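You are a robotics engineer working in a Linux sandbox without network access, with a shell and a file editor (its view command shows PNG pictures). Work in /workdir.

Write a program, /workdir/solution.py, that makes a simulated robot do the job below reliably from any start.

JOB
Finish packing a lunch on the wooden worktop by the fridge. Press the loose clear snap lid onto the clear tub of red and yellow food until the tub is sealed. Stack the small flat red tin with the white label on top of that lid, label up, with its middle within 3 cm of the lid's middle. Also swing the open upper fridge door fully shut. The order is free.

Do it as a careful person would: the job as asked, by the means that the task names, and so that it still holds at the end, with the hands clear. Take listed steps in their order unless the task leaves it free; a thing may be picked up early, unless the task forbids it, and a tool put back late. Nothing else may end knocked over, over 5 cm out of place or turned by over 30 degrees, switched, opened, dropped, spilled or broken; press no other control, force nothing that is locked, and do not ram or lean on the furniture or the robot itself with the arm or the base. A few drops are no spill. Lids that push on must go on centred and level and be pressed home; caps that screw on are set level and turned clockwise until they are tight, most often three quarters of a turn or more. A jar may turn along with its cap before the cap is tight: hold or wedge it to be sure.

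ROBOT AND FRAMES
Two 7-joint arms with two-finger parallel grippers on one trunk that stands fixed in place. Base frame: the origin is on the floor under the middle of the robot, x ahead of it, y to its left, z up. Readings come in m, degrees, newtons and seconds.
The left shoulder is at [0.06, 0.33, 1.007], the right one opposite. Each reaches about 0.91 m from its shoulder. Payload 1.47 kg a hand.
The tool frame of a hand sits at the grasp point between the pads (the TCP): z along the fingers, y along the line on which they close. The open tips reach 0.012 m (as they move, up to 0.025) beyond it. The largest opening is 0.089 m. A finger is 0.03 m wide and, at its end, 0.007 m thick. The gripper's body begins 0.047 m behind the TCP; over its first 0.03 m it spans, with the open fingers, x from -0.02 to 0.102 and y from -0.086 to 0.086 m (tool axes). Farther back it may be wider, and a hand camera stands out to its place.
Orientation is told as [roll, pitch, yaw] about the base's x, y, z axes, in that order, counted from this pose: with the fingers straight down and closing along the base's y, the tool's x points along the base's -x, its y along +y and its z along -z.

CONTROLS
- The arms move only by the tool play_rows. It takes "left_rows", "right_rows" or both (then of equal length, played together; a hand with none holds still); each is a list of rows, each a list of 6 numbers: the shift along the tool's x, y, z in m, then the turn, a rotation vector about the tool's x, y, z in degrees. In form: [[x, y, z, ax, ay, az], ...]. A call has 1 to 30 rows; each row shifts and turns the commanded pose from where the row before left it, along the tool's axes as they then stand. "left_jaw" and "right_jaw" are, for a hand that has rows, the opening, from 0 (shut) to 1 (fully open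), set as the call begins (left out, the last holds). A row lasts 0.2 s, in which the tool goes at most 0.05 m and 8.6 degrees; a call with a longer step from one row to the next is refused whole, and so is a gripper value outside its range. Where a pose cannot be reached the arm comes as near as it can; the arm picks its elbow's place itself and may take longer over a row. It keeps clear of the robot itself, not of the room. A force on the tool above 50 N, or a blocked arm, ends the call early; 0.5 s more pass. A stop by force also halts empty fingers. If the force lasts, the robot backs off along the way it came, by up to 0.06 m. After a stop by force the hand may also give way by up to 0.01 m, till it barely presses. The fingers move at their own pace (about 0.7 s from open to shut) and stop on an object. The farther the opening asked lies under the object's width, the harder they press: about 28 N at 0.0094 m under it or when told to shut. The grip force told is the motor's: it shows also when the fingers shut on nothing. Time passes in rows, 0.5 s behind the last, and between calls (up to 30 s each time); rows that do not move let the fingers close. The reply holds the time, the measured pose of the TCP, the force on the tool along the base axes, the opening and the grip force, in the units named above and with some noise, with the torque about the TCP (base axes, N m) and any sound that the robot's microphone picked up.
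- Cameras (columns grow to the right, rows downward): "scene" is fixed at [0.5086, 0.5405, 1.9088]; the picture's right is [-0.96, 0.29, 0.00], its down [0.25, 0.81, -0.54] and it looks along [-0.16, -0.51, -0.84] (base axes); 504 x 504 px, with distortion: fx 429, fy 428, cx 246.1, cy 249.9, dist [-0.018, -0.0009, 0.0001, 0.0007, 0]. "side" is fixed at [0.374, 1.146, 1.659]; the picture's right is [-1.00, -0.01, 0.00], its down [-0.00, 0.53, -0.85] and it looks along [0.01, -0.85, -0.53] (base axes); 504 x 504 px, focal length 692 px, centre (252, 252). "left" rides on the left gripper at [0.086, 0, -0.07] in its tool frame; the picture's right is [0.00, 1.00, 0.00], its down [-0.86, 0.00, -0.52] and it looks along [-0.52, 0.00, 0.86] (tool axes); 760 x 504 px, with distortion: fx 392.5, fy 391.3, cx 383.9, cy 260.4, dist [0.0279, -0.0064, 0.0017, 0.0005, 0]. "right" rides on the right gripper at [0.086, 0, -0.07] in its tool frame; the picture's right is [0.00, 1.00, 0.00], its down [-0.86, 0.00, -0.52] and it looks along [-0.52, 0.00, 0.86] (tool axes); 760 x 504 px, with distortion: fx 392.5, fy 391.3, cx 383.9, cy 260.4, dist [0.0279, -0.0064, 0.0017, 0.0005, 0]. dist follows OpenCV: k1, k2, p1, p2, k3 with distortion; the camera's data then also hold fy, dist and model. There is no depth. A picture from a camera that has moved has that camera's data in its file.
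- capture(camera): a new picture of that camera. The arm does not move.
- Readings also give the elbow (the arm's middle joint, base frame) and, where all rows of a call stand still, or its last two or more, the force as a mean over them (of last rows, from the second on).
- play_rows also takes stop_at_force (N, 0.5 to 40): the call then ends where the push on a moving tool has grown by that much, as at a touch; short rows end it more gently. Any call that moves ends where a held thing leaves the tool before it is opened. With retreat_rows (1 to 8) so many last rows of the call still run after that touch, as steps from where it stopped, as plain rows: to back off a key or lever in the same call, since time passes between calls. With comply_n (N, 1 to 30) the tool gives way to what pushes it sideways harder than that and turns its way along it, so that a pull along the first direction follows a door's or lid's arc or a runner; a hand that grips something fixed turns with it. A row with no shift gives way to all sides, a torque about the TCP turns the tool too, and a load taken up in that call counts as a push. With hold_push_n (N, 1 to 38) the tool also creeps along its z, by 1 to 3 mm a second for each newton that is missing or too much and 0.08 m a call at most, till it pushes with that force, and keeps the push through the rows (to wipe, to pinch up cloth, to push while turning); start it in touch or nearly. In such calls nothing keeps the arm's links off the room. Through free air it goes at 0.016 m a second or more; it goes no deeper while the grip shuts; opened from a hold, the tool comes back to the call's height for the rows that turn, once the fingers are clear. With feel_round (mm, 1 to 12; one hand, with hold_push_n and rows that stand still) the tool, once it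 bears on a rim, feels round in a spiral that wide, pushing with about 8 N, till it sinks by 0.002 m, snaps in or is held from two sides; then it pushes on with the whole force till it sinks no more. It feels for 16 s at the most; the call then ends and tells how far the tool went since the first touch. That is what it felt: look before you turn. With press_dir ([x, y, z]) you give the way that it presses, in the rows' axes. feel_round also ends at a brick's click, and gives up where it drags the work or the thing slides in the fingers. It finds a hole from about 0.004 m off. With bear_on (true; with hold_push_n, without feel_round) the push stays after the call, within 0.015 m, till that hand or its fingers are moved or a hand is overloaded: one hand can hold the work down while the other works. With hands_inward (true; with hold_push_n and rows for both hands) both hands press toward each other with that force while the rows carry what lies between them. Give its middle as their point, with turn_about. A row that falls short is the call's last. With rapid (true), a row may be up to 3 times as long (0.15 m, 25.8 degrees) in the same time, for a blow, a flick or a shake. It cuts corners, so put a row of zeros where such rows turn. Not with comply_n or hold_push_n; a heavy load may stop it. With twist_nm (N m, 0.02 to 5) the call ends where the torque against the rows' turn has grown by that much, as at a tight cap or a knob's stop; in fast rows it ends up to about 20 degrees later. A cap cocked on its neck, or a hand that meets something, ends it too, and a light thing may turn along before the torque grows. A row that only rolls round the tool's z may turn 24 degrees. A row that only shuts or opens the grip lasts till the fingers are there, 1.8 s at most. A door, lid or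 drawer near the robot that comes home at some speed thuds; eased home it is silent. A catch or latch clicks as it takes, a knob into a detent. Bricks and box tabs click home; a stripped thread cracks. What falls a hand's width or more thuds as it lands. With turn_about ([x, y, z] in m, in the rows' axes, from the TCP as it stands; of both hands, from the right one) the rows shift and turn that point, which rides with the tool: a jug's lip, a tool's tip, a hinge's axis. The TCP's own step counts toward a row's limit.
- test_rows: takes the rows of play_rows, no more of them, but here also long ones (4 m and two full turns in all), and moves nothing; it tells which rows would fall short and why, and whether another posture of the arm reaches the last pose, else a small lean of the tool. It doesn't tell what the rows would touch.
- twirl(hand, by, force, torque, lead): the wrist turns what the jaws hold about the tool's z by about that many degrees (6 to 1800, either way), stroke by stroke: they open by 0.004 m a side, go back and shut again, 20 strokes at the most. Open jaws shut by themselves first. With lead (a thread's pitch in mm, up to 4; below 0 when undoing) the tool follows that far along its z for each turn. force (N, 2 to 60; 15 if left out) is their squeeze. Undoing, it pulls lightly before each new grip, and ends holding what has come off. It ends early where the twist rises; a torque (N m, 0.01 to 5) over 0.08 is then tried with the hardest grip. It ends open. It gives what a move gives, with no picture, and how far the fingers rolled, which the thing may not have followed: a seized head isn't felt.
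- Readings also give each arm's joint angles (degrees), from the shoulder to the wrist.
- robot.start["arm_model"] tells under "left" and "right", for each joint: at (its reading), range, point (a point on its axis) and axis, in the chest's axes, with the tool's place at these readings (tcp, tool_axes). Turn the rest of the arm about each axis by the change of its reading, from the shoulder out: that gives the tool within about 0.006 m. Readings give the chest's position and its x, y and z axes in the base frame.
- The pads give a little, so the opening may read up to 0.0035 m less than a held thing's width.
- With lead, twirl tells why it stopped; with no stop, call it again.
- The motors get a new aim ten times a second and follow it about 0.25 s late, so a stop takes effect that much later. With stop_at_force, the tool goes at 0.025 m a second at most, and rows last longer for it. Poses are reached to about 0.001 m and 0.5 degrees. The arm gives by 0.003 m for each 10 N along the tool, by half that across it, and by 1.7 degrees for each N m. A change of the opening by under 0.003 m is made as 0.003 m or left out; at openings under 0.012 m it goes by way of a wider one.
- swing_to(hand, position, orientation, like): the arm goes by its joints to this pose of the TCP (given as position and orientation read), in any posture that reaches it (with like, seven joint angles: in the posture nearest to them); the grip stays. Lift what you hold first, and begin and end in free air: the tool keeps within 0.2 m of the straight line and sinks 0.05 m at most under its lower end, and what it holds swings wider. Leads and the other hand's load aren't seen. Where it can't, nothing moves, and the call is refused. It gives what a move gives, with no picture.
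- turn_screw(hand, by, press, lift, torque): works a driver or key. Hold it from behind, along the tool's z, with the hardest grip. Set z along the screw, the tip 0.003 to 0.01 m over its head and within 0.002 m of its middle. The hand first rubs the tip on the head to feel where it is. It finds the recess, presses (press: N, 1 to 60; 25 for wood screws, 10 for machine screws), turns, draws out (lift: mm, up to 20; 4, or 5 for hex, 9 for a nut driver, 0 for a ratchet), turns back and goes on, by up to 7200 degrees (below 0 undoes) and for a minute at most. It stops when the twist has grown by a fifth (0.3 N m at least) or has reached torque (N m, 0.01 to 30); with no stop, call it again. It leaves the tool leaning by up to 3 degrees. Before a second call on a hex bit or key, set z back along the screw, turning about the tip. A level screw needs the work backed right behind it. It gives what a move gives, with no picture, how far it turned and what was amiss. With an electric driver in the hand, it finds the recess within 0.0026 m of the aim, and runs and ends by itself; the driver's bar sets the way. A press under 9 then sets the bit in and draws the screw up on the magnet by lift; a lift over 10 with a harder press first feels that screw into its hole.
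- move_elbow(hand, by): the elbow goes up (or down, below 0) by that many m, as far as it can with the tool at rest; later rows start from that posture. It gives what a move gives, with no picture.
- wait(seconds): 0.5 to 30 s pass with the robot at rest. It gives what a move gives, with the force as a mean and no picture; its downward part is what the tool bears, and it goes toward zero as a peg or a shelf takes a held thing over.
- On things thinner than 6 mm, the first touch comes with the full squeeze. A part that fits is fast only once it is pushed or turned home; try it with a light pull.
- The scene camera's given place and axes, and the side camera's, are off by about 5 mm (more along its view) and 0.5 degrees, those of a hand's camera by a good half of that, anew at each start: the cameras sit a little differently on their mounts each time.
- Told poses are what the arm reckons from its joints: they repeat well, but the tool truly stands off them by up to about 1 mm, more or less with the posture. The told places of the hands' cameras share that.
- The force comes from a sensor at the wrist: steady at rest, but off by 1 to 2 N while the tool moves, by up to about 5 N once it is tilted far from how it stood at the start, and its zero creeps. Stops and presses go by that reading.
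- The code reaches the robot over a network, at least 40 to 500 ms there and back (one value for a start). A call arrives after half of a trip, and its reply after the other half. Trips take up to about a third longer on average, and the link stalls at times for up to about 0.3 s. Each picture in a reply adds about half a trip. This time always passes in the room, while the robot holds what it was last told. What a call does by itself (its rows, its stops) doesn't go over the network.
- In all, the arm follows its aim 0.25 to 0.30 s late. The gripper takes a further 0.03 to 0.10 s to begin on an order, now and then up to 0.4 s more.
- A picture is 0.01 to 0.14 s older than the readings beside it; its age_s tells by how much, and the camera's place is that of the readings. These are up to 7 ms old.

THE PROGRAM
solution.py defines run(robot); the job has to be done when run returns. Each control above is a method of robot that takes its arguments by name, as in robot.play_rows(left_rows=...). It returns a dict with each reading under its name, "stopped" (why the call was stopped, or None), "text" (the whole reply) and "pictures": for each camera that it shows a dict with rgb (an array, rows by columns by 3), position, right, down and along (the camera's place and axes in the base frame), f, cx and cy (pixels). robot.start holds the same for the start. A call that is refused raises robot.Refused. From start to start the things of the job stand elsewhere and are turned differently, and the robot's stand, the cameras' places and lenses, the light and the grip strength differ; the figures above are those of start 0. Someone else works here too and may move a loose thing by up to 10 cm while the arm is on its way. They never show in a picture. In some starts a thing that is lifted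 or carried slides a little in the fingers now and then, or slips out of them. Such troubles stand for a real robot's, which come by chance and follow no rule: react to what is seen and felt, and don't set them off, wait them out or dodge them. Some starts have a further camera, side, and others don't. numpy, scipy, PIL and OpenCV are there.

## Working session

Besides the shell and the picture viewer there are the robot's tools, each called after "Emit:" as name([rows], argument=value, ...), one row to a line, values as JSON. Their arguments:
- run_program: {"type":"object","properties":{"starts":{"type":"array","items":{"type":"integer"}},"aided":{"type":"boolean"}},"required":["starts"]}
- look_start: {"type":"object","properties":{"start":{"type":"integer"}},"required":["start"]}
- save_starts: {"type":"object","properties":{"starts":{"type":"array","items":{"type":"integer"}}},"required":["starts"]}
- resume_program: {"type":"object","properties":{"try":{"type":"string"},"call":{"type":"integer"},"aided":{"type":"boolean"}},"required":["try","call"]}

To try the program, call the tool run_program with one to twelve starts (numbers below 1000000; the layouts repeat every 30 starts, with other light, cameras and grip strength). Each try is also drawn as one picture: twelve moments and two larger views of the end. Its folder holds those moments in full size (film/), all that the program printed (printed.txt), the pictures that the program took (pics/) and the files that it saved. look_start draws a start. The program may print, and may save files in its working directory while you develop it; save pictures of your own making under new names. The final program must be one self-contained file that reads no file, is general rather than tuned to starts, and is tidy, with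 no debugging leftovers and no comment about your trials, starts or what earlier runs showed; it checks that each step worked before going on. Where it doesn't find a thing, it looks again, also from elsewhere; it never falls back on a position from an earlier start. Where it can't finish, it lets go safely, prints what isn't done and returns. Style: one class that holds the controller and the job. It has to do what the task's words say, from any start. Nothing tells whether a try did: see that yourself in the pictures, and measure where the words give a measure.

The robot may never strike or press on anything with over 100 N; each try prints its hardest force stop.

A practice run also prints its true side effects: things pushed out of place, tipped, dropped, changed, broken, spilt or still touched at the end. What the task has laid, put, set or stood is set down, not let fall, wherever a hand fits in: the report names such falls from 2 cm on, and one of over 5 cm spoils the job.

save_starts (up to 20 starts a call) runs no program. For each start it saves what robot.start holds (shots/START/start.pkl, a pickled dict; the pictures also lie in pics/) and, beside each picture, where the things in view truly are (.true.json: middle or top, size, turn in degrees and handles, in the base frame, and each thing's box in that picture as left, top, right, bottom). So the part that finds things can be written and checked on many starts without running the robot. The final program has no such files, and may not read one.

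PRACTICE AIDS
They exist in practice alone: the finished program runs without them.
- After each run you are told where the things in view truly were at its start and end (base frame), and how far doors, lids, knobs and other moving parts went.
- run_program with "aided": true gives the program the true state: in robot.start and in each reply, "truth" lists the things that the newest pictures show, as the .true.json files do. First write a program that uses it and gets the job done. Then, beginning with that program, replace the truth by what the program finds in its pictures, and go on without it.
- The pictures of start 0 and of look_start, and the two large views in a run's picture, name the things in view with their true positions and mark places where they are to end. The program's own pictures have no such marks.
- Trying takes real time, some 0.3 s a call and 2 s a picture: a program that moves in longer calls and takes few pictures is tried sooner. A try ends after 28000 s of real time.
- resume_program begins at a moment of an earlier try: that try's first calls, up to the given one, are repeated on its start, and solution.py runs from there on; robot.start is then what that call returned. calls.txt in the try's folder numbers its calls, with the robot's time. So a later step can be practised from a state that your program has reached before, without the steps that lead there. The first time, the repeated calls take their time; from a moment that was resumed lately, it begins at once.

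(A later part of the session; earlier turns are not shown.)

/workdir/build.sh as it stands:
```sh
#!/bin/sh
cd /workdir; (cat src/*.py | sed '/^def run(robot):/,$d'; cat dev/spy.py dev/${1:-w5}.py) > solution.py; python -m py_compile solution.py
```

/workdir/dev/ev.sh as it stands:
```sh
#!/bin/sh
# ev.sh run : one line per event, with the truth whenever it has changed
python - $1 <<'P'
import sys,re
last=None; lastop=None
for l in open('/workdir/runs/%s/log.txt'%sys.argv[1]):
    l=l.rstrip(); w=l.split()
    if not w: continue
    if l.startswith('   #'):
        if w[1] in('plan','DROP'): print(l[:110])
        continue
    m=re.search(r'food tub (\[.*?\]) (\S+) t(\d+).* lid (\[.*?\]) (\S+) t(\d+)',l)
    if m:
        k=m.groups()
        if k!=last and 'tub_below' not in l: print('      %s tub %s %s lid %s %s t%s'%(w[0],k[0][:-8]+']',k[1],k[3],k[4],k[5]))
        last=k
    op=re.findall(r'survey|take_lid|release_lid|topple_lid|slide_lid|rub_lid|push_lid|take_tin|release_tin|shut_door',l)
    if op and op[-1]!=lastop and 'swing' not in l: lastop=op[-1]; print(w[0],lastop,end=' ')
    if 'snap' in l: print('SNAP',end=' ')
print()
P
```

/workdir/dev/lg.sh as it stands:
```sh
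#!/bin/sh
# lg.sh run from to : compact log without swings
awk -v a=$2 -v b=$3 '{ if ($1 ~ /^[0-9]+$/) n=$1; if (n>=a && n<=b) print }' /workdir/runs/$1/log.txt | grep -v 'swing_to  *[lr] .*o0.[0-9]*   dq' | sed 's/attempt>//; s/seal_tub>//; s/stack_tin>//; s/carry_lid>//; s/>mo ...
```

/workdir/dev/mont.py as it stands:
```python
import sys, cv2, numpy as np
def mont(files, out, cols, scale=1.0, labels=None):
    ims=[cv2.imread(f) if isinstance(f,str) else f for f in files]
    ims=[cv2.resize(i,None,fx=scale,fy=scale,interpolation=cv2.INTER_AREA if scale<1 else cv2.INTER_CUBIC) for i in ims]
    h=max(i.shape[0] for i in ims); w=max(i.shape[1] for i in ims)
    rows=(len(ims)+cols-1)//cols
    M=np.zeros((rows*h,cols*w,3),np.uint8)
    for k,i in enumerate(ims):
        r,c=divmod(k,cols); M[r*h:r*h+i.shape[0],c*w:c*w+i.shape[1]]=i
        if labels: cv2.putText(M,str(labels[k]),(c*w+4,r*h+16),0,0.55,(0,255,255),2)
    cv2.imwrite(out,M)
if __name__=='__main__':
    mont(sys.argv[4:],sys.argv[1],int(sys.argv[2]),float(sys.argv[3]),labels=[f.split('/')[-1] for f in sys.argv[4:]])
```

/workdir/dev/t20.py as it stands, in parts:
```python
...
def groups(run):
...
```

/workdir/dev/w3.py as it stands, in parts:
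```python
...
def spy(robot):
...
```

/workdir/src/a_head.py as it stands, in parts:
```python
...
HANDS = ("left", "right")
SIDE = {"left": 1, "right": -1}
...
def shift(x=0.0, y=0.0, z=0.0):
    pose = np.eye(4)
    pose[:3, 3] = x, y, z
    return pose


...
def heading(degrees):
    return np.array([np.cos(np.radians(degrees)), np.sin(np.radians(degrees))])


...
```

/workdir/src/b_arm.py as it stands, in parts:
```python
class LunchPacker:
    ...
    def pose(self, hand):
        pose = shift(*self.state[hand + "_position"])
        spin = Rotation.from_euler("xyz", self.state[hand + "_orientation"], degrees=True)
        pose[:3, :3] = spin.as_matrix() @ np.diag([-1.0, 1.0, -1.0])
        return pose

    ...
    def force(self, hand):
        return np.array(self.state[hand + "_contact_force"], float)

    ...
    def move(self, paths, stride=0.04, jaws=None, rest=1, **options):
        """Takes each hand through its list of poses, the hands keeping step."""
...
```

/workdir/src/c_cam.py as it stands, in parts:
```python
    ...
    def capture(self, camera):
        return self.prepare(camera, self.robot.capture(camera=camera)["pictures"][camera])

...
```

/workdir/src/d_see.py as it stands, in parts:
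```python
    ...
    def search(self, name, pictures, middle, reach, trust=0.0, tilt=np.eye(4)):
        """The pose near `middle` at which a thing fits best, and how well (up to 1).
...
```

```bash
cd /workdir && dev/ev.sh 051_start260; dev/lg.sh 051_start260 38 125 200
```

```text
      1 tub [0.542, 0.167] 37.0 lid [0.332, 0.332, 0.905] 45.0 t0
3 survey 13 shut_door    # plan half 0.09 psi 45>37 [0.5421 0.1661 0.9488] [ -0.  -0. 180.] [-3. -0. 90.]
47 take_lid       63 tub [0.542, 0.167] 37.0 lid [0.54, 0.166, 0.963] 36.0 t1
67 release_lid       76 tub [0.518, 0.199] 5.0 lid [0.535, 0.17, 0.956] 31.0 t5
   # plan half 0.09 psi 31>30 [0.3739 0.2934 0.9   ] [ -0.  -0. 180.] [-11.  -0. -90.]
94 take_lid 110 release_lid 116 survey       118 tub [0.519, 0.2] 5.0 lid [0.373, 0.295, 0.905] 30.0 t0
   # plan half 0.09 psi 30>5 [0.5191 0.1989 0.9488] [-0. -0.  0.] [-19. -10.  90.]
144 take_lid       158 tub [0.519, 0.2] 5.0 lid [0.518, 0.2, 0.963] 5.0 t0
162 release_lid       169 tub [0.519, 0.2] 5.0 lid [0.519, 0.2, 0.953] 5.0 t0
178 rub_lid 179 push_lid SNAP       187 tub [0.52, 0.199] 5.0 lid [0.52, 0.199, 0.952] 5.0 t0
198 take_tin 208 release_tin 
44 put_lid_on>glance scene tub [0.542,0.167,0.927] 37.0 t0 tin [0.678,0.035,0.913] -138.0 t0 lid [0.332,0.332,0.905] 45.0 t0
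45 put_lid_on>glance left tub [0.542,0.167,0.927] 37.0 t0 tin [0.678,0.035,0.913] -138.0 t0 lid [0.332,0.332,0.905] 45.0 t0
46 put_lid_on>glance right tub [0.542,0.167,0.927] 37.0 t0 tin [0.678,0.035,0.913] -138.0 t0 lid [0.332,0.332,0.905] 45.0 t0
   # search lid [0.3299 0.3319 0.9   ] 44.0 score 0.66
47 t97 put_lid_on>take_lid  l [0.412,0.4104,0.9449] F[0.0,0.1,0.1] o0.0452 r [0.257,0.2588,0.9459] F[0.5,-0.3,0.4] o0.0000   
48 t99 put_lid_on>take_lid {'stop_at_force': 5} l [0.4114,0.4108,0.9253] F[0.0,0.1,0.1] o0.0452 r [0.2585,0.258,0.9273] F[0.4,-0.5,0.4] o0.0000   
49 t100 put_lid_on>take_lid  l [0.4087,0.4077,0.9255] F[0.1,0.3,0.1] o0.0452 r [0.2626,0.2605,0.9266] F[0.1,-0.4,0.4] o0.0000   
50 t103 put_lid_on>take_lid play_rows {'hold_push_n': 11.0} l [0.4083,0.4073,0.9275] F[6.7,8.6,-0.3] o0.0456 r [0.2627,0.2631,0.9269] F[-5.8,-9.6,4.1] o0.0000   
51 t104 put_lid_on>take_lid wait  l [0.4083,0.4073,0.9275] F[6.8,8.6,-0.1] o0.0456 r [0.2627,0.2631,0.9269] F[-5.9,-9.6,4.2] o0.0000   
52 t106 put_lid_on>bring_lid_over>move_lid  l [0.4075,0.4073,0.9692] F[5.9,5.9,-0.2] o0.0456 r [0.2624,0.2624,0.968] F[-5.9,-6.0,0.4] o0.0000   
53 t109 put_lid_on>bring_lid_over>move_lid  l [0.4078,0.4078,1.0128] F[7.1,8.1,-0.4] o0.0456 r [0.2623,0.2635,1.0111] F[-7.0,-8.1,0.3] o0.0000   
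54 t111 put_lid_on>bring_lid_over>move_lid  l [0.4398,0.382,1.0124] F[7.8,8.5,-0.2] o0.0456 r [0.2911,0.2413,1.0122] F[-7.6,-8.5,0.3] o0.0000   
55 t113 put_lid_on>bring_lid_over>move_lid  l [0.4713,0.3563,1.0127] F[7.7,6.3,-0.1] o0.0456 r [0.3188,0.2186,1.0118] F[-7.6,-6.4,0.3] o0.0000   
56 t115 put_lid_on>bring_lid_over>move_lid  l [0.5012,0.3312,1.0121] F[8.8,6.8,0.0] o0.0456 r [0.3476,0.1962,1.012] F[-8.7,-7.0,0.2] o0.0000   
57 t117 put_lid_on>bring_lid_over>move_lid  l [0.5331,0.3064,1.0122] F[8.5,7.2,0.0] o0.0456 r [0.3771,0.1741,1.0121] F[-8.1,-7.4,0.3] o0.0000   
58 t119 put_lid_on>bring_lid_over>move_lid  l [0.5643,0.28,1.0124] F[8.3,7.2,0.0] o0.0456 r [0.4055,0.1508,1.0117] F[-8.1,-7.3,0.3] o0.0000   
59 t121 put_lid_on>bring_lid_over>move_lid  l [0.5945,0.2555,1.012] F[8.4,7.5,0.0] o0.0456 r [0.4333,0.1298,1.012] F[-8.4,-7.6,0.0] o0.0000   
60 t123 put_lid_on>bring_lid_over>move_lid  l [0.6268,0.2279,1.0117] F[7.9,6.1,-0.1] o0.0456 r [0.4621,0.1067,1.0116] F[-7.7,-6.2,0.2] o0.0000   
61 t125 put_lid_on>bring_lid_over>move_lid  l [0.6265,0.2286,0.9988] F[7.2,5.3,0.1] o0.0456 r [0.4615,0.1076,0.9981] F[-7.0,-5.4,0.3] o0.0000   
62 t126 put_lid_on>bring_lid_over>move_lid  l [0.6261,0.228,0.985] F[5.8,4.0,0.1] o0.0456 r [0.4613,0.1069,0.9848] F[-5.3,-3.9,0.4] o0.0000   
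63 put_lid_on>glance scene tub [0.542,0.167,0.927] 37.0 t0 tin [0.678,0.035,0.913] -138.0 t0 lid [0.54,0.166,0.963] 36.0 t1 [0.957,0.969]
64 put_lid_on>glance left tub [0.542,0.167,0.927] 37.0 t0 tin [0.678,0.035,0.913] -138.0 t0 lid [0.54,0.166,0.963] 36.0 t1 [0.957,0.969]
65 put_lid_on>glance right tub [0.542,0.167,0.927] 37.0 t0 tin [0.678,0.035,0.913] -138.0 t0 lid [0.54,0.166,0.963] 36.0 t1 [0.957,0.969]
66 t130 put_lid_on>move_lid  l [0.6262,0.229,0.9801] F[5.2,3.0,0.3] o0.0456 r [0.4616,0.1078,0.9803] F[-5.1,-3.1,0.3] o0.0000   
67 t132 put_lid_on>release_lid  l [0.6316,0.2302,0.9793] F[0.2,0.2,0.0] o0.0452 r [0.4576,0.1031,0.9816] F[0.3,-0.3,0.4] o0.0000   
68 t133 put_lid_on>release_lid  l [0.6308,0.2306,1.0301] F[-0.1,0.3,-0.1] o0.0452 r [0.4578,0.1027,1.0313] F[0.2,-0.2,0.2] o0.0000   
72 t141 aim_at_lid>measure>look>set_jaw  l [0.6312,0.2307,1.0297] F[0.1,0.1,0.1] o0.0000   
76 aim_at_lid>measure>look left tub [0.518,0.199,0.927] 5.0 t0 tin [0.678,0.035,0.913] -138.0 t0 lid [0.535,0.17,0.956] 31.0 t5 [0.946,0.967]
79 aim_at_lid>measure>look left tub [0.518,0.199,0.927] 5.0 t0 tin [0.678,0.035,0.913] -138.0 t0 lid [0.535,0.17,0.956] 31.0 t5 [0.946,0.967]
   # search lid [0.5361 0.1721 0.9488] 31.4 score 0.74
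   # refine lid [0.5347 0.1703 0.9488] 31.1 c0.96
82 aim_at_lid>glance scene tub [0.518,0.199,0.927] 5.0 t0 tin [0.678,0.035,0.913] -138.0 t0 lid [0.535,0.17,0.956] 31.0 t5 [0.946,0.967]
83 aim_at_lid>glance left tub [0.518,0.199,0.927] 5.0 t0 tin [0.678,0.035,0.913] -138.0 t0 lid [0.535,0.17,0.956] 31.0 t5 [0.946,0.967]
   # search lid [0.5347 0.1703 0.9488] 31.4 score 0.72
   # plan half 0.09 psi 31>30 [0.3739 0.2934 0.9   ] [ -0.  -0. 180.] [-11.  -0. -90.]
85 t165 set_jaw  l [0.5349,0.1706,1.0329] F[0.1,0.2,-0.1] o0.0448   
91 glance scene tub [0.518,0.199,0.927] 5.0 t0 tin [0.678,0.035,0.913] -138.0 t0 lid [0.535,0.17,0.956] 31.0 t5 [0.946,0.967]
92 glance left tub [0.518,0.199,0.927] 5.0 t0 tin [0.678,0.035,0.913] -138.0 t0 lid [0.535,0.17,0.956] 31.0 t5 [0.946,0.967]
93 glance right tub [0.518,0.199,0.927] 5.0 t0 tin [0.678,0.035,0.913] -138.0 t0 lid [0.535,0.17,0.956] 31.0 t5 [0.946,0.967]
   # search lid [0.5347 0.1703 0.9488] 31.4 score 0.40
94 t182 take_lid  l [0.631,0.2276,0.9935] F[0.0,0.2,0.1] o0.0448 r [0.4415,0.1134,0.9959] F[0.0,-0.4,0.4] o0.0000   
95 t183 take_lid {'stop_at_force': 5} l [0.6307,0.2285,0.9744] F[0.1,0.1,0.0] o0.0448 r [0.4424,0.1144,0.9756] F[0.2,-0.4,0.4] o0.0000   
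96 t185 take_lid  l [0.6259,0.2252,0.9738] F[0.1,0.2,0.0] o0.0448 r [0.4466,0.1179,0.9761] F[0.1,-0.4,0.5] o0.0000   
97 t188 take_lid play_rows {'hold_push_n': 11.0} l [0.6244,0.2275,0.9765] F[9.6,5.7,0.1] o0.0448 r [0.4469,0.1205,0.9766] F[-10.6,-7.4,3.9] o0.0000   
98 t189 take_lid wait  l [0.6247,0.2278,0.9766] F[10.1,5.8,0.0] o0.0448 r [0.4472,0.1208,0.9766] F[-10.0,-6.7,3.7] o0.0000   
99 t191 bring_lid_over>move_lid  l [0.6247,0.2267,0.9942] F[8.2,4.9,-0.2] o0.0448 r [0.4471,0.1198,0.9922] F[-7.9,-5.3,0.2] o0.0000   
100 t193 bring_lid_over>move_lid  l [0.6241,0.2285,1.0118] F[9.4,5.0,-0.2] o0.0448 r [0.4465,0.1213,1.0132] F[-8.8,-5.4,0.1] o0.0000   
101 t195 bring_lid_over>move_lid  l [0.5983,0.248,1.0135] F[8.9,6.4,0.0] o0.0448 r [0.4209,0.141,1.0124] F[-8.6,-6.8,0.2] o0.0000   
102 t197 bring_lid_over>move_lid  l [0.5711,0.2673,1.0139] F[9.9,6.5,-0.1] o0.0448 r [0.3923,0.1621,1.0124] F[-9.6,-7.2,0.4] o0.0000   
103 t199 bring_lid_over>move_lid  l [0.544,0.2873,1.0123] F[9.2,5.8,0.2] o0.0448 r [0.3644,0.1833,1.0128] F[-8.6,-6.2,0.0] o0.0000   
104 t201 bring_lid_over>move_lid  l [0.5174,0.3071,1.0138] F[9.9,5.7,0.1] o0.0448 r [0.3372,0.2037,1.0127] F[-9.5,-6.0,0.4] o0.0000   
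105 t203 bring_lid_over>move_lid  l [0.4908,0.3277,1.0124] F[9.2,4.6,0.0] o0.0448 r [0.3105,0.2249,1.0127] F[-8.8,-5.4,0.3] o0.0000   
106 t205 bring_lid_over>move_lid  l [0.4641,0.3478,1.0141] F[9.8,4.7,0.0] o0.0448 r [0.2836,0.2454,1.013] F[-9.4,-5.4,0.3] o0.0000   
107 t208 bring_lid_over>move_lid  l [0.4635,0.3477,0.9493] F[8.0,4.4,0.1] o0.0448 r [0.2836,0.2444,0.9491] F[-8.0,-4.8,0.3] o0.0000   
108 t210 bring_lid_over>move_lid  l [0.4638,0.348,0.9366] F[6.3,3.2,0.2] o0.0448 r [0.2842,0.244,0.9373] F[-6.1,-3.5,0.1] o0.0000   
109 t212 move_lid  l [0.4644,0.3485,0.9293] F[5.3,3.5,0.7] o0.0448 r [0.2841,0.2454,0.9302] F[-5.4,-3.2,1.8] o0.0000   
110 t214 release_lid  l [0.4685,0.3511,0.927] F[-0.2,0.0,0.2] o0.0448 r [0.2806,0.2413,0.9309] F[0.2,-0.5,0.3] o0.0000   
111 t216 release_lid  l [0.4684,0.3509,0.9769] F[0.0,0.1,-0.2] o0.0448 r [0.2806,0.2417,0.9809] F[0.1,-0.4,0.2] o0.0000   
116 t226 survey>look>set_jaw  l [0.4684,0.351,0.9766] F[-0.1,0.0,0.1] o0.0000   
118 survey>look left tub [0.519,0.2,0.927] 5.0 t0 tin [0.678,0.035,0.913] -138.0 t0 lid [0.373,0.295,0.905] 30.0 t0
120 survey>look left tub [0.519,0.2,0.927] 5.0 t0 tin [0.678,0.035,0.913] -138.0 t0 lid [0.373,0.295,0.905] 30.0 t0
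123 survey>look left tub [0.519,0.2,0.927] 5.0 t0 tin [0.678,0.035,0.913] -138.0 t0 lid [0.373,0.295,0.905] 30.0 t0
   # search worktop [0.5171 0.2981 0.9   ] 45.5 score 0.40
   # search lid [0.3731 0.2951 0.9   ] 31.4 score 0.61
   # search tub [0.5171 0.2021 0.9   ] 4.6 score 0.79
   # search roll [0.6341 0.3581 0.9   ] 135.4 score 0.89
   # search caddy [0.7541 0.2141 0.9   ] 135.1 score 0.66
   # search lid [0.4091 0.2921 0.9488] 29.3 score 0.11
   # search lid [0.3791 0.2891 0.9244] 29.3 score 0.20
   # search lid [0.3733 0.2921 0.9168] 29.9 score 0.27
   # search lid [0.377  0.2912 0.9156] -147.6 score 0.36
   # search lid [0.3761 0.2891 0.9156] -146.9 score 0.40
   # search lid [0.3771 0.2912 0.915 ] -151.3 score 0.40
   # search lid [0.3791 0.2921 0.9156] -152.2 score 0.42
   # search lid [0.3791 0.2933 0.9162] 28.2 score 0.39
   # search lid [0.3761 0.295  0.9168] 31.0 score 0.33
   # search lid [0.375  0.2933 0.9168] 28.7 score 0.24
   # search lid [0.3764 0.2921 0.9317] 33.8 score 0.21
   # search lid [0.3793 0.285  0.9317] -141.6 score 0.19
   # search lid [0.3791 0.2836 0.9329] -144.6 score 0.11
   # search lid [0.3753 0.293  0.9281] -154.2 score 0.11
   # search lid [0.3654 0.2771 0.9244] -161.7 score 0.22
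   # search lid [0.3733 0.2833 0.9268] 18.1 score 0.25
   # search lid [0.3791 0.2946 0.9329] 29.3 score 0.23
   # search lid [0.3753 0.293  0.9329] 31.7 score 0.15
   # search lid [0.384  0.2921 0.9406] 39.3 score 0.08
   # search lid [0.3975 0.2948 0.9317] 47.6 score 0.17
   # search lid [0.3911 0.2794 0.9511] 138.0 score 0.10
   # search lid [0.3732 0.2866 0.9423] 147.9 score 0.04
   # search lid [0.3524 0.2741 0.9247] -167.1 score 0.12
   # search lid [0.3633 0.2775 0.93  ] 12.8 score 0.17
   # search lid [0.3821 0.2843 0.9406] 19.1 score 0.17
   # search lid [0.3791 0.2891 0.9441] 31.4 score 0.20
   # refine lid [0.3729 0.2939 0.9   ] 30.5 c1.00 tub [0.519  0.1989 0.9   ] 5.0 c0.99 worktop [0.5172 0.2979 0.9   ] 45.2 c0.77
124 survey>find_things>align_scene scene tub [0.519,0.2,0.927] 5.0 t0 tin [0.678,0.035,0.913] -138.0 t0 lid [0.373,0.295,0.905] 30.0 t0
   # search worktop [0.5172 0.2979 0.9   ] 45.5 score 0.54
   # refine lid [0.373  0.2938 0.9   ] 30.5 c1.00 tub [0.519 0.199 0.9  ] 5.1 c0.99 worktop [0.5169 0.2976 0.9   ] 45.1 c0.77
   # search tin [0.6801 0.0331 0.9   ] 40.8 score 0.74
   # search tin [0.3019 0.2229 0.9094] 0.0 score -0.00
```

```bash
cd /workdir && awk '$1>=66 && $1<=76' runs/051_start260/log.txt | cut -c1-230; sed -n 66,78p runs/051_start260/calls.txt | cut -c1-250; cat dev/show.py; python dev/show.py 3 0.66 051_start260:63,64,65,76,79,82
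```

```text
66 t130 attempt>seal_tub>put_lid_on>carry_lid>move_lid>move play_rows  l [0.6262, 0.229, 0.9801] F[5.2, 3.0, 0.3] o0.0456 r [0.4616, 0.1078, 0.9803] F[-5.1, -3.1, 0.3] o0.0000   
67 t132 attempt>seal_tub>put_lid_on>carry_lid>release_lid>move play_rows  l [0.6316, 0.2302, 0.9793] F[0.2, 0.2, 0.0] o0.0452 r [0.4576, 0.1031, 0.9816] F[0.3, -0.3, 0.4] o0.0000   
68 t133 attempt>seal_tub>put_lid_on>carry_lid>release_lid>move play_rows  l [0.6308, 0.2306, 1.0301] F[-0.1, 0.3, -0.1] o0.0452 r [0.4578, 0.1027, 1.0313] F[0.2, -0.2, 0.2] o0.0000   
69 t135 attempt>seal_tub>put_lid_on>carry_lid>park>travel>take_route>swing swing_to  r [0.4055, -0.0297, 1.0883] F[0.3, -0.3, 0.4] o0.0000   dq 6
70 t137 attempt>seal_tub>put_lid_on>carry_lid>park>travel>take_route>swing swing_to  r [0.4009, -0.1659, 1.1632] F[0.3, -0.4, 0.2] o0.0000   dq 0
71 t139 attempt>seal_tub>put_lid_on>carry_lid>park>travel>take_route>swing swing_to  r [0.3595, -0.3299, 1.1702] F[0.4, -0.4, 0.4] o0.0000   dq 1
72 t141 attempt>seal_tub>aim_at_lid>measure>look>set_jaw>move play_rows  l [0.6312, 0.2307, 1.0297] F[0.1, 0.1, 0.1] o0.0000   
73 t143 attempt>seal_tub>aim_at_lid>measure>look>travel>take_route>swing swing_to  l [0.5946, 0.1909, 1.0497] F[0.0, 0.2, -0.2] o0.0000   dq 1
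74 t146 attempt>seal_tub>aim_at_lid>measure>look>travel>take_route>swing swing_to  l [0.5548, 0.1615, 1.0676] F[0.0, 0.3, -0.3] o0.0000   dq 2
75 t148 attempt>seal_tub>aim_at_lid>measure>look>travel>take_route>swing swing_to  l [0.5161, 0.1395, 1.0824] F[-0.1, 0.1, 0.0] o0.0000   dq 8
76 attempt>seal_tub>aim_at_lid>measure>look>capture left food tub [0.518, 0.199, 0.927] 5.0 t0 [0.9, 0.953] tea tin [0.678, 0.035, 0.913] -138.0 t0 [0.9, 0.926] lid [0.535, 0.17, 0.956] 31.0 t5 [0.946, 0.967]
66 129.8 s play_rows
67 131.5 s play_rows
68 133.3 s play_rows
69 135.3 s swing_to
70 136.9 s swing_to
71 138.7 s swing_to
72 141.0 s play_rows
73 143.4 s swing_to
74 145.8 s swing_to
75 148.3 s swing_to
76 148.6 s capture
77 151.3 s swing_to
78 153.8 s swing_to
import sys,pickle,cv2; sys.path.insert(0,'/workdir/dev')
from mont import mont
# show.py cols scale run:n,n,n run:n
ims=[];lab=[]
for a in sys.argv[3:]:
    run,ns=a.split(':'); d=pickle.load(open(f'/workdir/runs/{run}/data.pkl','rb')); L={p['n']:p for p in d['log']}
    for n in ns.split(','): ims.append(cv2.imdecode(L[int(n)]['rgb'],1)[...,::-1].copy()); lab.append(run[4:]+':'+n)
mont(ims,'/tmp/m.png',int(sys.argv[1]),float(sys.argv[2]),lab)
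```

View /tmp/m.png

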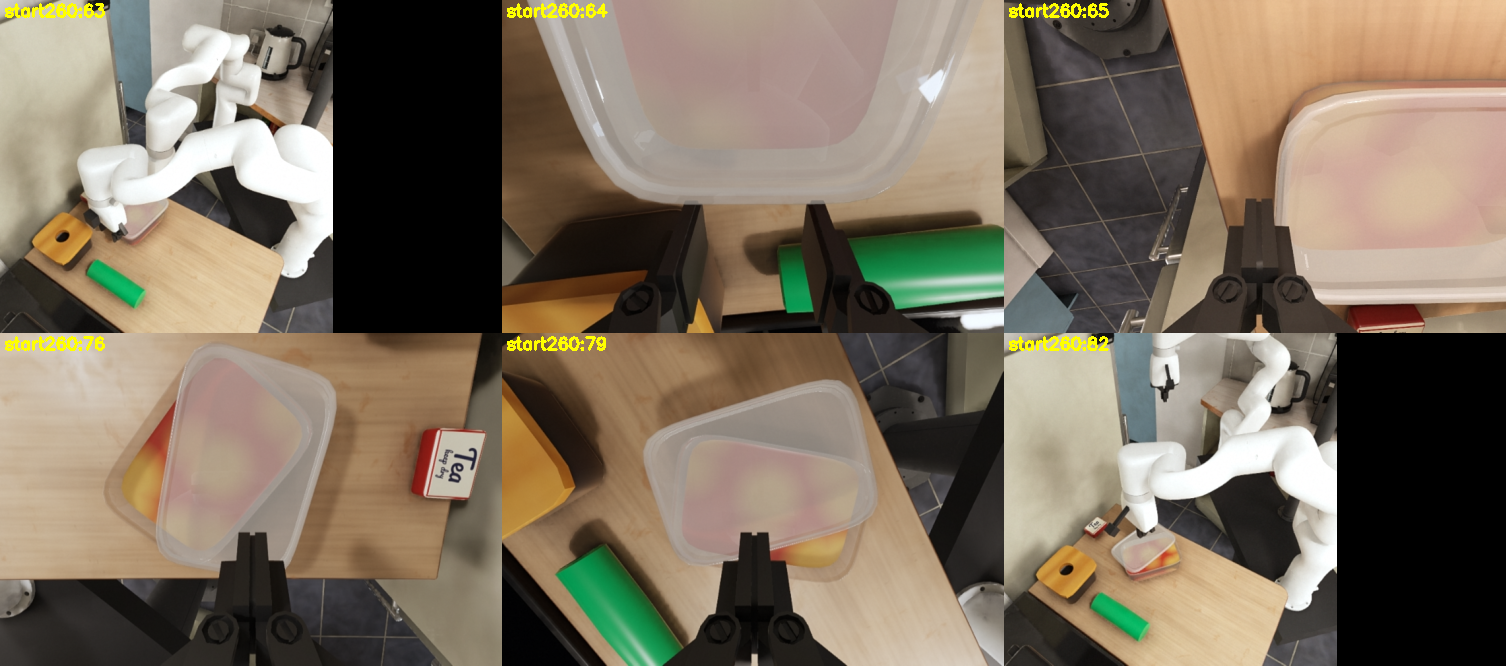

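```bash
cd /workdir && cat > solution.py <<'E'
def run(robot):
    print(robot.start["t"], robot.start["text"][:600])
    for c in ("scene", "left"):
        for t in robot.capture(camera=c)["truth"]:
            if t["name"] in ("lid", "food tub"): print(c, t["name"], t["centre"], t["yaw"], t["tilt"])
E
```

```text
(no output)
```

Emit:
resume_program(try="051_start260", call=68, aided=true)

```text
start 260: the program ran to its end; ended at 135 s after 2 calls; force stops 0; side effects: food tub was pushed out of place; picture: runs/052_start260/film.png
truly, at the start (base frame, m): fridge door middle [0.669, -0.622, 1.262], turned to 35.0 degrees (shut 0.0, open 112.0); food tub middle [0.542, 0.167, 0.927], turned 37.0 degrees; tea tin middle [0.678, 0.035, 0.913], turned -138.0 degrees; lid middle [0.332, 0.332, 0.905], turned 45.0 degrees
truly, at the end (base frame, m): fridge door middle [0.755, -0.471, 1.262], turned to 0.0 degrees (shut 0.0, open 112.0); food tub middle [0.518, 0.199, 0.927], turned 5.0 degrees; tea tin middle [0.678, 0.035, 0.913], turned -138.0 degrees; lid middle [0.535, 0.17, 0.956], turned 31.0 degrees; caddy lid middle [0.76, 0.216, 0.968], turned 45.0 degrees; bin bag roll middle [0.633, 0.357, 0.922], turned 135.0 degrees; tea bag caddy middle [0.76, 0.216, 0.931], turned 45.0 degrees; utensil unit top drawer middle [0.505, 0.346, 0.767], slid to 0.0 (shut 0.0, open 0.384); contact grill dial middle [0.705, 0.624, 0.934], turned to 0.0 degrees (shut 0.0, open 160.0); contact grill lid middle [0.856, 0.601, 0.988], turned to -0.0 degrees (shut 0.0, open 98.0); contact grill middle [0.872, 0.585, 0.947], turned -135.0 degrees
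truly, parts that move: fridge door turns from 0 (shut) to 112 (open) degrees: 35 at the start, -0 to 35 on the way, 0 at the end; utensil unit top drawer slides from 0 (shut) to 384 (open) mm: 0 at the start, 0 to 0 on the way, 0 at the end; minute timer knob turns from 0 (shut) to 300 (open) degrees: 0 at the start, 0 to 0 on the way, 0 at the end; contact grill dial turns from 0 (shut) to 160 (open) degrees: 0 at the start, 0 to 0 on the way, 0 at the end; utensil unit middle drawer slides from 0 (shut) to 384 (open) mm: 0 at the start, 0 to 0 on the way, 0 at the end; contact grill lid turns from 0 (shut) to 98 (open) degrees: -0 at the start, -0 to -0 on the way, -0 at the end
133.3 t: 133.3
left_position: [0.6309, 0.2304, 1.0302]
left_orientation: [-0.2, -0.3, 36.1]
left_contact_force: [-0.1, 0.3, -0.1]
left_wrist_torque: [-0.03, -0.01, -0.01]
left_opening: 0.0452
left_grasp_force: 0.0
left_joint angles: [2.7, 20.6, 9.3, 80.2, -3.4, 79.1, -131.9]
left_elbow: [0.2111, 0.314, 1.263]
right_position: [0.4575, 0.1029, 1.0313]
right_orientation: [3.1, -0.2, -53.5]
right_contact_force: [0.2, -0.2, 0.2]
right_wrist_torque: [0.03, 0.03, 0.01]
right_opening: 0.0
right_grasp_force: 22.6
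right_joint angles: [51.6, 19.7, -4.8, 81.8, 0.9, 75.6, -79.7]
right_elbow: [0.1551, -0.2169, 1.
scene food tub [0.518, 0.199, 0.927] 5.0 0
scene lid [0.535, 0.17, 0.956] 31.0 5
left food tub [0.518, 0.199, 0.927] 5.0 0
left lid [0.535, 0.17, 0.956] 31.0 5
```

Emit:
resume_program(try="051_start260", call=66, aided=true)

```text
start 260: the program ran to its end; ended at 131 s after 2 calls; force stops 0; side effects: food tub/cap is still touched; picture: runs/053_start260/film.png
truly, at the start (base frame, m): fridge door middle [0.669, -0.622, 1.262], turned to 35.0 degrees (shut 0.0, open 112.0); food tub middle [0.542, 0.167, 0.927], turned 37.0 degrees; tea tin middle [0.678, 0.035, 0.913], turned -138.0 degrees; lid middle [0.332, 0.332, 0.905], turned 45.0 degrees
truly, at the end (base frame, m): fridge door middle [0.755, -0.471, 1.262], turned to 0.0 degrees (shut 0.0, open 112.0); food tub middle [0.542, 0.167, 0.927], turned 37.0 degrees; tea tin middle [0.678, 0.035, 0.913], turned -138.0 degrees; lid middle [0.54, 0.167, 0.958], turned 36.0 degrees; caddy lid middle [0.76, 0.216, 0.968], turned 45.0 degrees; bin bag roll middle [0.633, 0.357, 0.922], turned 135.0 degrees; tea bag caddy middle [0.76, 0.216, 0.931], turned 45.0 degrees; utensil unit top drawer middle [0.505, 0.346, 0.767], slid to 0.0 (shut 0.0, open 0.384); contact grill dial middle [0.705, 0.624, 0.934], turned to 0.0 degrees (shut 0.0, open 160.0); contact grill middle [0.872, 0.585, 0.947], turned -135.0 degrees; contact grill lid middle [0.856, 0.601, 0.988], turned to -0.0 degrees (shut 0.0, open 98.0)
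truly, parts that move: fridge door turns from 0 (shut) to 112 (open) degrees: 35 at the start, -0 to 35 on the way, 0 at the end; utensil unit top drawer slides from 0 (shut) to 384 (open) mm: 0 at the start, 0 to 0 on the way, 0 at the end; minute timer knob turns from 0 (shut) to 300 (open) degrees: 0 at the start, 0 to 0 on the way, 0 at the end; contact grill dial turns from 0 (shut) to 160 (open) degrees: 0 at the start, 0 to 0 on the way, 0 at the end; utensil unit middle drawer slides from 0 (shut) to 384 (open) mm: 0 at the start, 0 to 0 on the way, 0 at the end; contact grill lid turns from 0 (shut) to 98 (open) degrees: -0 at the start, -0 to -0 on the way, -0 at the end
129.8 t: 129.8
left_position: [0.6264, 0.2291, 0.9802]
left_orientation: [-0.2, -0.5, 36.4]
left_contact_force: [5.2, 3.0, 0.3]
left_mean force: [5.26, 3.06, 0.17]
left_wrist_torque: [0.03, -0.1, 0.15]
left_opening: 0.0456
left_grasp_force: 0.3
left_joint angles: [2.8, 19.9, 9.0, 89.4, -3.4, 70.4, -131.3]
left_elbow: [0.2079, 0.3151, 1.265]
right_position: [0.4617, 0.1075, 0.9803]
right_orientation: [2.6, -0.2, -53.3]
right_contact_force: [-5.1, -3.1, 0.3]
right_mean force: [-4.93, -3.07, 0.29]
right_wrist_torque: [-0.04, 0.13, 0.03]
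right_opening: 0.0
right_grasp_force: 22.0
right_joint angles: [52
scene food tub [0.542, 0.167, 0.927] 37.0 0
scene lid [0.54, 0.167, 0.958] 36.0 1
left food tub [0.542, 0.167, 0.927] 37.0 0
left lid [0.54, 0.167, 0.958] 36.0 1
```

Emit:
resume_program(try="051_start260", call=67, aided=true)

```text
start 260: the program ran to its end; ended at 133 s after 2 calls; force stops 0; side effects: food tub was pushed out of place; picture: runs/054_start260/film.png
truly, at the start (base frame, m): fridge door middle [0.669, -0.622, 1.262], turned to 35.0 degrees (shut 0.0, open 112.0); food tub middle [0.542, 0.167, 0.927], turned 37.0 degrees; tea tin middle [0.678, 0.035, 0.913], turned -138.0 degrees; lid middle [0.332, 0.332, 0.905], turned 45.0 degrees
truly, at the end (base frame, m): fridge door middle [0.755, -0.471, 1.262], turned to 0.0 degrees (shut 0.0, open 112.0); food tub middle [0.518, 0.199, 0.927], turned 5.0 degrees; tea tin middle [0.678, 0.035, 0.913], turned -138.0 degrees; lid middle [0.535, 0.17, 0.956], turned 31.0 degrees; caddy lid middle [0.76, 0.216, 0.968], turned 45.0 degrees; bin bag roll middle [0.633, 0.357, 0.922], turned 135.0 degrees; tea bag caddy middle [0.76, 0.216, 0.931], turned 45.0 degrees; utensil unit top drawer middle [0.505, 0.346, 0.767], slid to 0.0 (shut 0.0, open 0.384); contact grill dial middle [0.705, 0.624, 0.934], turned to 0.0 degrees (shut 0.0, open 160.0); contact grill middle [0.872, 0.585, 0.947], turned -135.0 degrees; contact grill lid middle [0.856, 0.601, 0.988], turned to -0.0 degrees (shut 0.0, open 98.0)
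truly, parts that move: fridge door turns from 0 (shut) to 112 (open) degrees: 35 at the start, 0 to 35 on the way, 0 at the end; utensil unit top drawer slides from 0 (shut) to 384 (open) mm: 0 at the start, 0 to 0 on the way, 0 at the end; contact grill dial turns from 0 (shut) to 160 (open) degrees: 0 at the start, 0 to 0 on the way, 0 at the end; contact grill lid turns from 0 (shut) to 98 (open) degrees: -0 at the start, -0 to -0 on the way, -0 at the end
131.5 t: 131.5
left_position: [0.6317, 0.2301, 0.9794]
left_orientation: [-0.1, -0.2, 36.1]
left_contact_force: [0.2, 0.2, 0.0]
left_wrist_torque: [-0.02, 0.03, 0.0]
left_opening: 0.0452
left_grasp_force: 0.0
left_joint angles: [2.6, 21.2, 9.0, 87.7, -3.5, 71.2, -131.8]
left_elbow: [0.2141, 0.315, 1.262]
right_position: [0.4574, 0.1033, 0.9815]
right_orientation: [3.1, -0.2, -53.5]
right_contact_force: [0.3, -0.3, 0.4]
right_wrist_torque: [0.04, 0.05, 0.02]
right_opening: 0.0
right_grasp_force: 22.6
right_joint angles: [52.1, 20.2, -5.3, 89.1, 1.2, 67.7, -79.8]
right_elbow: [0.1561, -0.2139, 1.2641]
scene food tub [0.518, 0.199, 0.927] 5.0 0
scene lid [0.535, 0.17, 0.956] 31.0 5
left food tub [0.518, 0.199, 0.927] 5.0 0
left lid [0.535, 0.17, 0.956] 31.0 5
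```

```bash
cd /workdir && cat > dev/w13.py <<'E'
def run(robot):
    r,s=spy(robot)
    def show(tag):
        T={t['name']:t for t in robot.capture(camera='scene')['truth']}
        print(tag,*['%s %s %s t%s %s'%(n,T[n]['centre'],T[n]['yaw'],T[n]['tilt'],T[n]['foot_top_z']) for n in ('lid','food tub')],s.force('left'),s.force('right'),s.heard)
    show('start')
    line=np.r_[heading(37),0]
    for k in range(8):
        s.move({h:[shift(*(SIDE[h]*0.001*line))@s.pose(h)] for h in HANDS},stride=0.003); show(k)
E
./build.sh w13; for r in 038 041 042 044 046; do for d in runs/${r}_*; do echo $d $(dev/ev.sh ${d#runs/} 2>/dev/null| grep -o 'tub \[[^]]*\] [-0-9.]*' | uniq | tr '\n' ' '); done; done 2>/dev/null | awk 'NF>9' | cut -c1-220
```

```text
runs/038_start140 tub [0.542, 0.167] 37.0 tub [0.541, 0.167] 37.0 tub [0.543, 0.167] 37.0
runs/038_start142 tub [0.519, 0.283] 129.0 tub [0.519, 0.282] 129.0 tub [0.524, 0.28] 129.0
runs/038_start143 tub [0.491, 0.152] -9.0 tub [0.495, 0.152] -8.0 tub [0.496, 0.151] -8.0
runs/038_start148 tub [0.506, 0.237] -107.0 tub [0.505, 0.236] -107.0 tub [0.506, 0.236] -107.0
runs/038_start149 tub [0.472, 0.187] 165.0 tub [0.475, 0.186] 165.0 tub [0.476, 0.186] 165.0
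runs/041_start156 tub [0.489, 0.239] -149.0 tub [0.503, 0.247] -146.0 tub [0.529, 0.26] -144.0 tub [0.531, 0.26] -144.0
runs/041_start158 tub [0.537, 0.201] 107.0 tub [0.577, 0.195] 109.0 tub [0.6, 0.195] 110.0 tub [0.601, 0.195] 110.0
runs/041_start161 tub [0.525, 0.124] -150.0 tub [0.468, 0.146] -149.0 tub [0.464, 0.138] -150.0 tub [0.46, 0.134] -151.0 tub [0.463, 0.131] -151.0
runs/041_start165 tub [0.444, 0.318] -138.0 tub [0.453, 0.312] -140.0 tub [0.453, 0.313] -140.0
runs/041_start166 tub [0.491, 0.269] -145.0 tub [0.439, 0.306] -142.0 tub [0.486, 0.297] -145.0 tub [0.515, 0.277] -143.0
runs/042_start156 tub [0.489, 0.239] -149.0 tub [0.485, 0.237] -148.0 tub [0.483, 0.233] -149.0
runs/042_start158 tub [0.537, 0.201] 107.0 tub [0.507, 0.261] 107.0 tub [0.492, 0.322] 108.0 tub [0.49, 0.328] 107.0
runs/042_start166 tub [0.491, 0.269] -145.0 tub [0.466, 0.354] -143.0 tub [0.469, 0.352] -143.0 tub [0.468, 0.352] -143.0
runs/042_start170 tub [0.542, 0.167] 37.0 tub [0.592, 0.12] 34.0 tub [0.593, 0.12] 34.0
runs/042_start173 tub [0.491, 0.152] -9.0 tub [0.492, 0.151] -10.0 tub [0.493, 0.151] -10.0
runs/044_start158 tub [0.537, 0.201] 107.0 tub [0.488, 0.259] 108.0 tub [0.485, 0.265] 109.0
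runs/044_start170 tub [0.542, 0.167] 37.0 tub [0.536, 0.166] 37.0 tub [0.533, 0.166] 37.0
runs/044_start174 tub [0.47, 0.225] 80.0 tub [0.469, 0.225] 80.0 tub [0.469, 0.224] 80.0
runs/046_start180 tub [0.486, 0.165] -132.0 tub [0.484, 0.163] -133.0 tub [0.485, 0.163] -133.0
runs/046_start181 tub [0.498, 0.137] 105.0 tub [0.497, 0.137] 105.0 tub [0.499, 0.136] 105.0
runs/046_start183 tub [0.473, 0.319] -136.0 tub [0.414, 0.247] -136.0 tub [0.415, 0.246] -136.0
runs/046_start184 tub [0.46, 0.239] 124.0 tub [0.458, 0.241] 124.0 tub [0.459, 0.241] 124.0
runs/046_start186 tub [0.489, 0.239] -149.0 tub [0.525, 0.196] -148.0 tub [0.524, 0.197] -148.0 tub [0.526, 0.197] -148.0
runs/046_start191 tub [0.525, 0.124] -150.0 tub [0.47, 0.206] -151.0 tub [0.472, 0.206] -151.0
```

Emit:
resume_program(try="051_start260", call=66, aided=true)

```text
start 260: the program ran to its end; ended at 145 s after 17 calls; force stops 0; side effects: none; picture: runs/055_start260/film.png
truly, at the start (base frame, m): fridge door middle [0.669, -0.622, 1.262], turned to 35.0 degrees (shut 0.0, open 112.0); food tub middle [0.542, 0.167, 0.927], turned 37.0 degrees; tea tin middle [0.678, 0.035, 0.913], turned -138.0 degrees; lid middle [0.332, 0.332, 0.905], turned 45.0 degrees
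truly, at the end (base frame, m): fridge door middle [0.755, -0.471, 1.262], turned to 0.0 degrees (shut 0.0, open 112.0); food tub middle [0.538, 0.166, 0.927], turned 37.0 degrees; tea tin middle [0.678, 0.035, 0.913], turned -138.0 degrees; lid middle [0.539, 0.166, 0.953], turned 37.0 degrees; caddy lid middle [0.76, 0.216, 0.968], turned 45.0 degrees; bin bag roll middle [0.633, 0.357, 0.922], turned 135.0 degrees; tea bag caddy middle [0.76, 0.216, 0.931], turned 45.0 degrees; utensil unit top drawer middle [0.505, 0.346, 0.767], slid to 0.0 (shut 0.0, open 0.384); contact grill dial middle [0.705, 0.624, 0.934], turned to 0.0 degrees (shut 0.0, open 160.0); contact grill middle [0.872, 0.585, 0.947], turned -135.0 degrees; contact grill lid middle [0.856, 0.601, 0.988], turned to -0.0 degrees (shut 0.0, open 98.0)
truly, parts that move: fridge door turns from 0 (shut) to 112 (open) degrees: 35 at the start, 0 to 35 on the way, 0 at the end; utensil unit top drawer slides from 0 (shut) to 384 (open) mm: 0 at the start, 0 to 0 on the way, 0 at the end; contact grill dial turns from 0 (shut) to 160 (open) degrees: 0 at the start, 0 to 0 on the way, 0 at the end; contact grill lid turns from 0 (shut) to 98 (open) degrees: -0 at the start, -0 to -0 on the way, -0 at the end
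start lid [0.54, 0.167, 0.958] 36.0 t1 [0.952, 0.964] food tub [0.542, 0.167, 0.927] 37.0 t0 [0.9, 0.953] [5.2 3.  0.3] [-5.1 -3.1  0.3] 
0 lid [0.541, 0.166, 0.958] 36.0 t1 [0.952, 0.964] food tub [0.542, 0.167, 0.927] 37.0 t0 [0.9, 0.953] [ 3.5  2.4 -0.1] [-3.1 -2.5  0.3] 
1 lid [0.541, 0.165, 0.958] 36.0 t1 [0.953, 0.964] food tub [0.542, 0.167, 0.927] 37.0 t0 [0.9, 0.953] [2.1 1.7 0.1] [-2.  -1.5  0.2] 
2 lid [0.541, 0.165, 0.959] 36.0 t0 [0.953, 0.964] food tub [0.542, 0.167, 0.927] 37.0 t0 [0.9, 0.953] [1.3 1.1 0. ] [-1.3 -1.1  0.2] 
3 lid [0.539, 0.166, 0.954] 37.0 t0 [0.949, 0.959] food tub [0.538, 0.166, 0.927] 37.0 t0 [0.9, 0.953] [ 0.   0.1 -0.1] [ 0.1 -0.3  0.5] 
4 lid [0.539, 0.166, 0.953] 37.0 t0 [0.949, 0.958] food tub [0.538, 0.166, 0.927] 37.0 t0 [0.9, 0.953] [0.  0.2 0. ] [ 0.2 -0.3  0.4] 
5 lid [0.539, 0.166, 0.953] 37.0 t0 [0.949, 0.958] food tub [0.538, 0.166, 0.927] 37.0 t0 [0.9, 0.953] [-0.1  0.3  0. ] [ 0.2 -0.2  0.3] 
6 lid [0.539, 0.166, 0.953] 37.0 t0 [0.949, 0.958] food tub [0.538, 0.166, 0.927] 37.0 t0 [0.9, 0.953] [-0.1  0.1  0. ] [ 0.4 -0.3  0.3] 
7 lid [0.539, 0.166, 0.953] 37.0 t0 [0.949, 0.958] food tub [0.538, 0.166, 0.927] 37.0 t0 [0.9, 0.953] [ 0.1  0.4 -0.1] [ 0.4 -0.2  0.4]
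```

```bash
cd /workdir && cat > dev/t53.py <<'E'
# tub displacement across the release of the lid
import re,glob,sys,numpy as np
out=[]
for f in sorted(sum([glob.glob('runs/'+a+'/log.txt') for a in sys.argv[1:]],[])):
    last=None; rel=False
    for l in open(f):
        if 'release_lid' in l: rel=True
        m=re.search(r'food tub (\[.*?\]) (\S+) t(\d+).* lid (\[.*?\]) (\S+) t(\d+)',l)
        if m:
            k=[eval(x) for x in m.groups()]
            if rel and last and last[3][2]>0.955 and np.hypot(*np.subtract(last[3],last[0])[:2])<.01:
                d=np.hypot(*np.subtract(k[0],last[0])[:2])*1000
                out.append((d,k[1]-last[1],f.split('/')[1],np.hypot(*np.subtract(last[3],last[0])[:2])*1000,(last[4]-last[1]+90)%180-90,np.hypot(*np.subtract(k[3],k[0])[:2])*1000,k[3][2],k[5]))
            rel=False; last=k
print(len(out),np.percentile([o[0] for o in out],[25,50,75,90]).round(1))
for o in sorted(out,reverse=True)[:22]: print('moved %.1f mm %.0f deg  %s before: off %.1f %.0f  after: off %.1f z %.3f t%d'%o)
E
python dev/t53.py '03[5-9]*' '04*' '051*'
```

```text
64 [0.  0.  1.4 3.1]
moved 40.0 mm -32 deg  051_start260 before: off 2.2 -1  after: off 33.6 z 0.956 t5
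moved 7.6 mm 1 deg  035_start137 before: off 1.4 -1  after: off 1.0 z 0.953 t0
moved 4.5 mm -1 deg  042_start156 before: off 3.2 -1  after: off 0.0 z 0.953 t0
moved 4.0 mm 1 deg  038_start143 before: off 0.0 0  after: off 1.0 z 0.953 t0
moved 3.6 mm 0 deg  051_start256 before: off 2.2 0  after: off 0.0 z 0.953 t0
moved 3.6 mm 0 deg  051_start213 before: off 1.0 0  after: off 0.0 z 0.953 t0
moved 3.2 mm 0 deg  038_start149 before: off 1.0 0  after: off 0.0 z 0.953 t0
moved 3.0 mm 0 deg  044_start170 before: off 2.2 -1  after: off 0.0 z 0.953 t0
moved 2.8 mm 0 deg  046_start184 before: off 1.4 1  after: off 0.0 z 0.953 t0
moved 2.8 mm 0 deg  035_start134 before: off 1.0 0  after: off 0.0 z 0.953 t0
moved 2.8 mm -1 deg  046_start180 before: off 1.0 -1  after: off 0.0 z 0.953 t0
moved 2.2 mm 0 deg  051_start244 before: off 3.0 2  after: off 0.0 z 0.953 t0
moved 2.0 mm 0 deg  041_start156 before: off 9.2 0  after: off 193.8 z 0.905 t0
moved 1.4 mm 0 deg  046_start186 before: off 0.0 0  after: off 0.0 z 0.953 t0
moved 1.4 mm 0 deg  045_start179 before: off 1.0 0  after: off 0.0 z 0.953 t0
moved 1.4 mm 0 deg  041_start150 before: off 1.0 -1  after: off 0.0 z 0.953 t0
moved 1.4 mm 0 deg  038_start148 before: off 1.4 -1  after: off 1.0 z 0.953 t0
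moved 1.4 mm 0 deg  035_start135 before: off 1.0 0  after: off 0.0 z 0.953 t0
moved 1.4 mm 0 deg  035_start133 before: off 2.2 0  after: off 0.0 z 0.953 t0
moved 1.0 mm 0 deg  051_start269 before: off 1.0 0  after: off 1.0 z 0.953 t0
moved 1.0 mm 0 deg  051_start263 before: off 1.0 0  after: off 0.0 z 0.953 t0
moved 1.0 mm 0 deg  051_start251 before: off 2.2 0  after: off 1.0 z 0.953 t0
```

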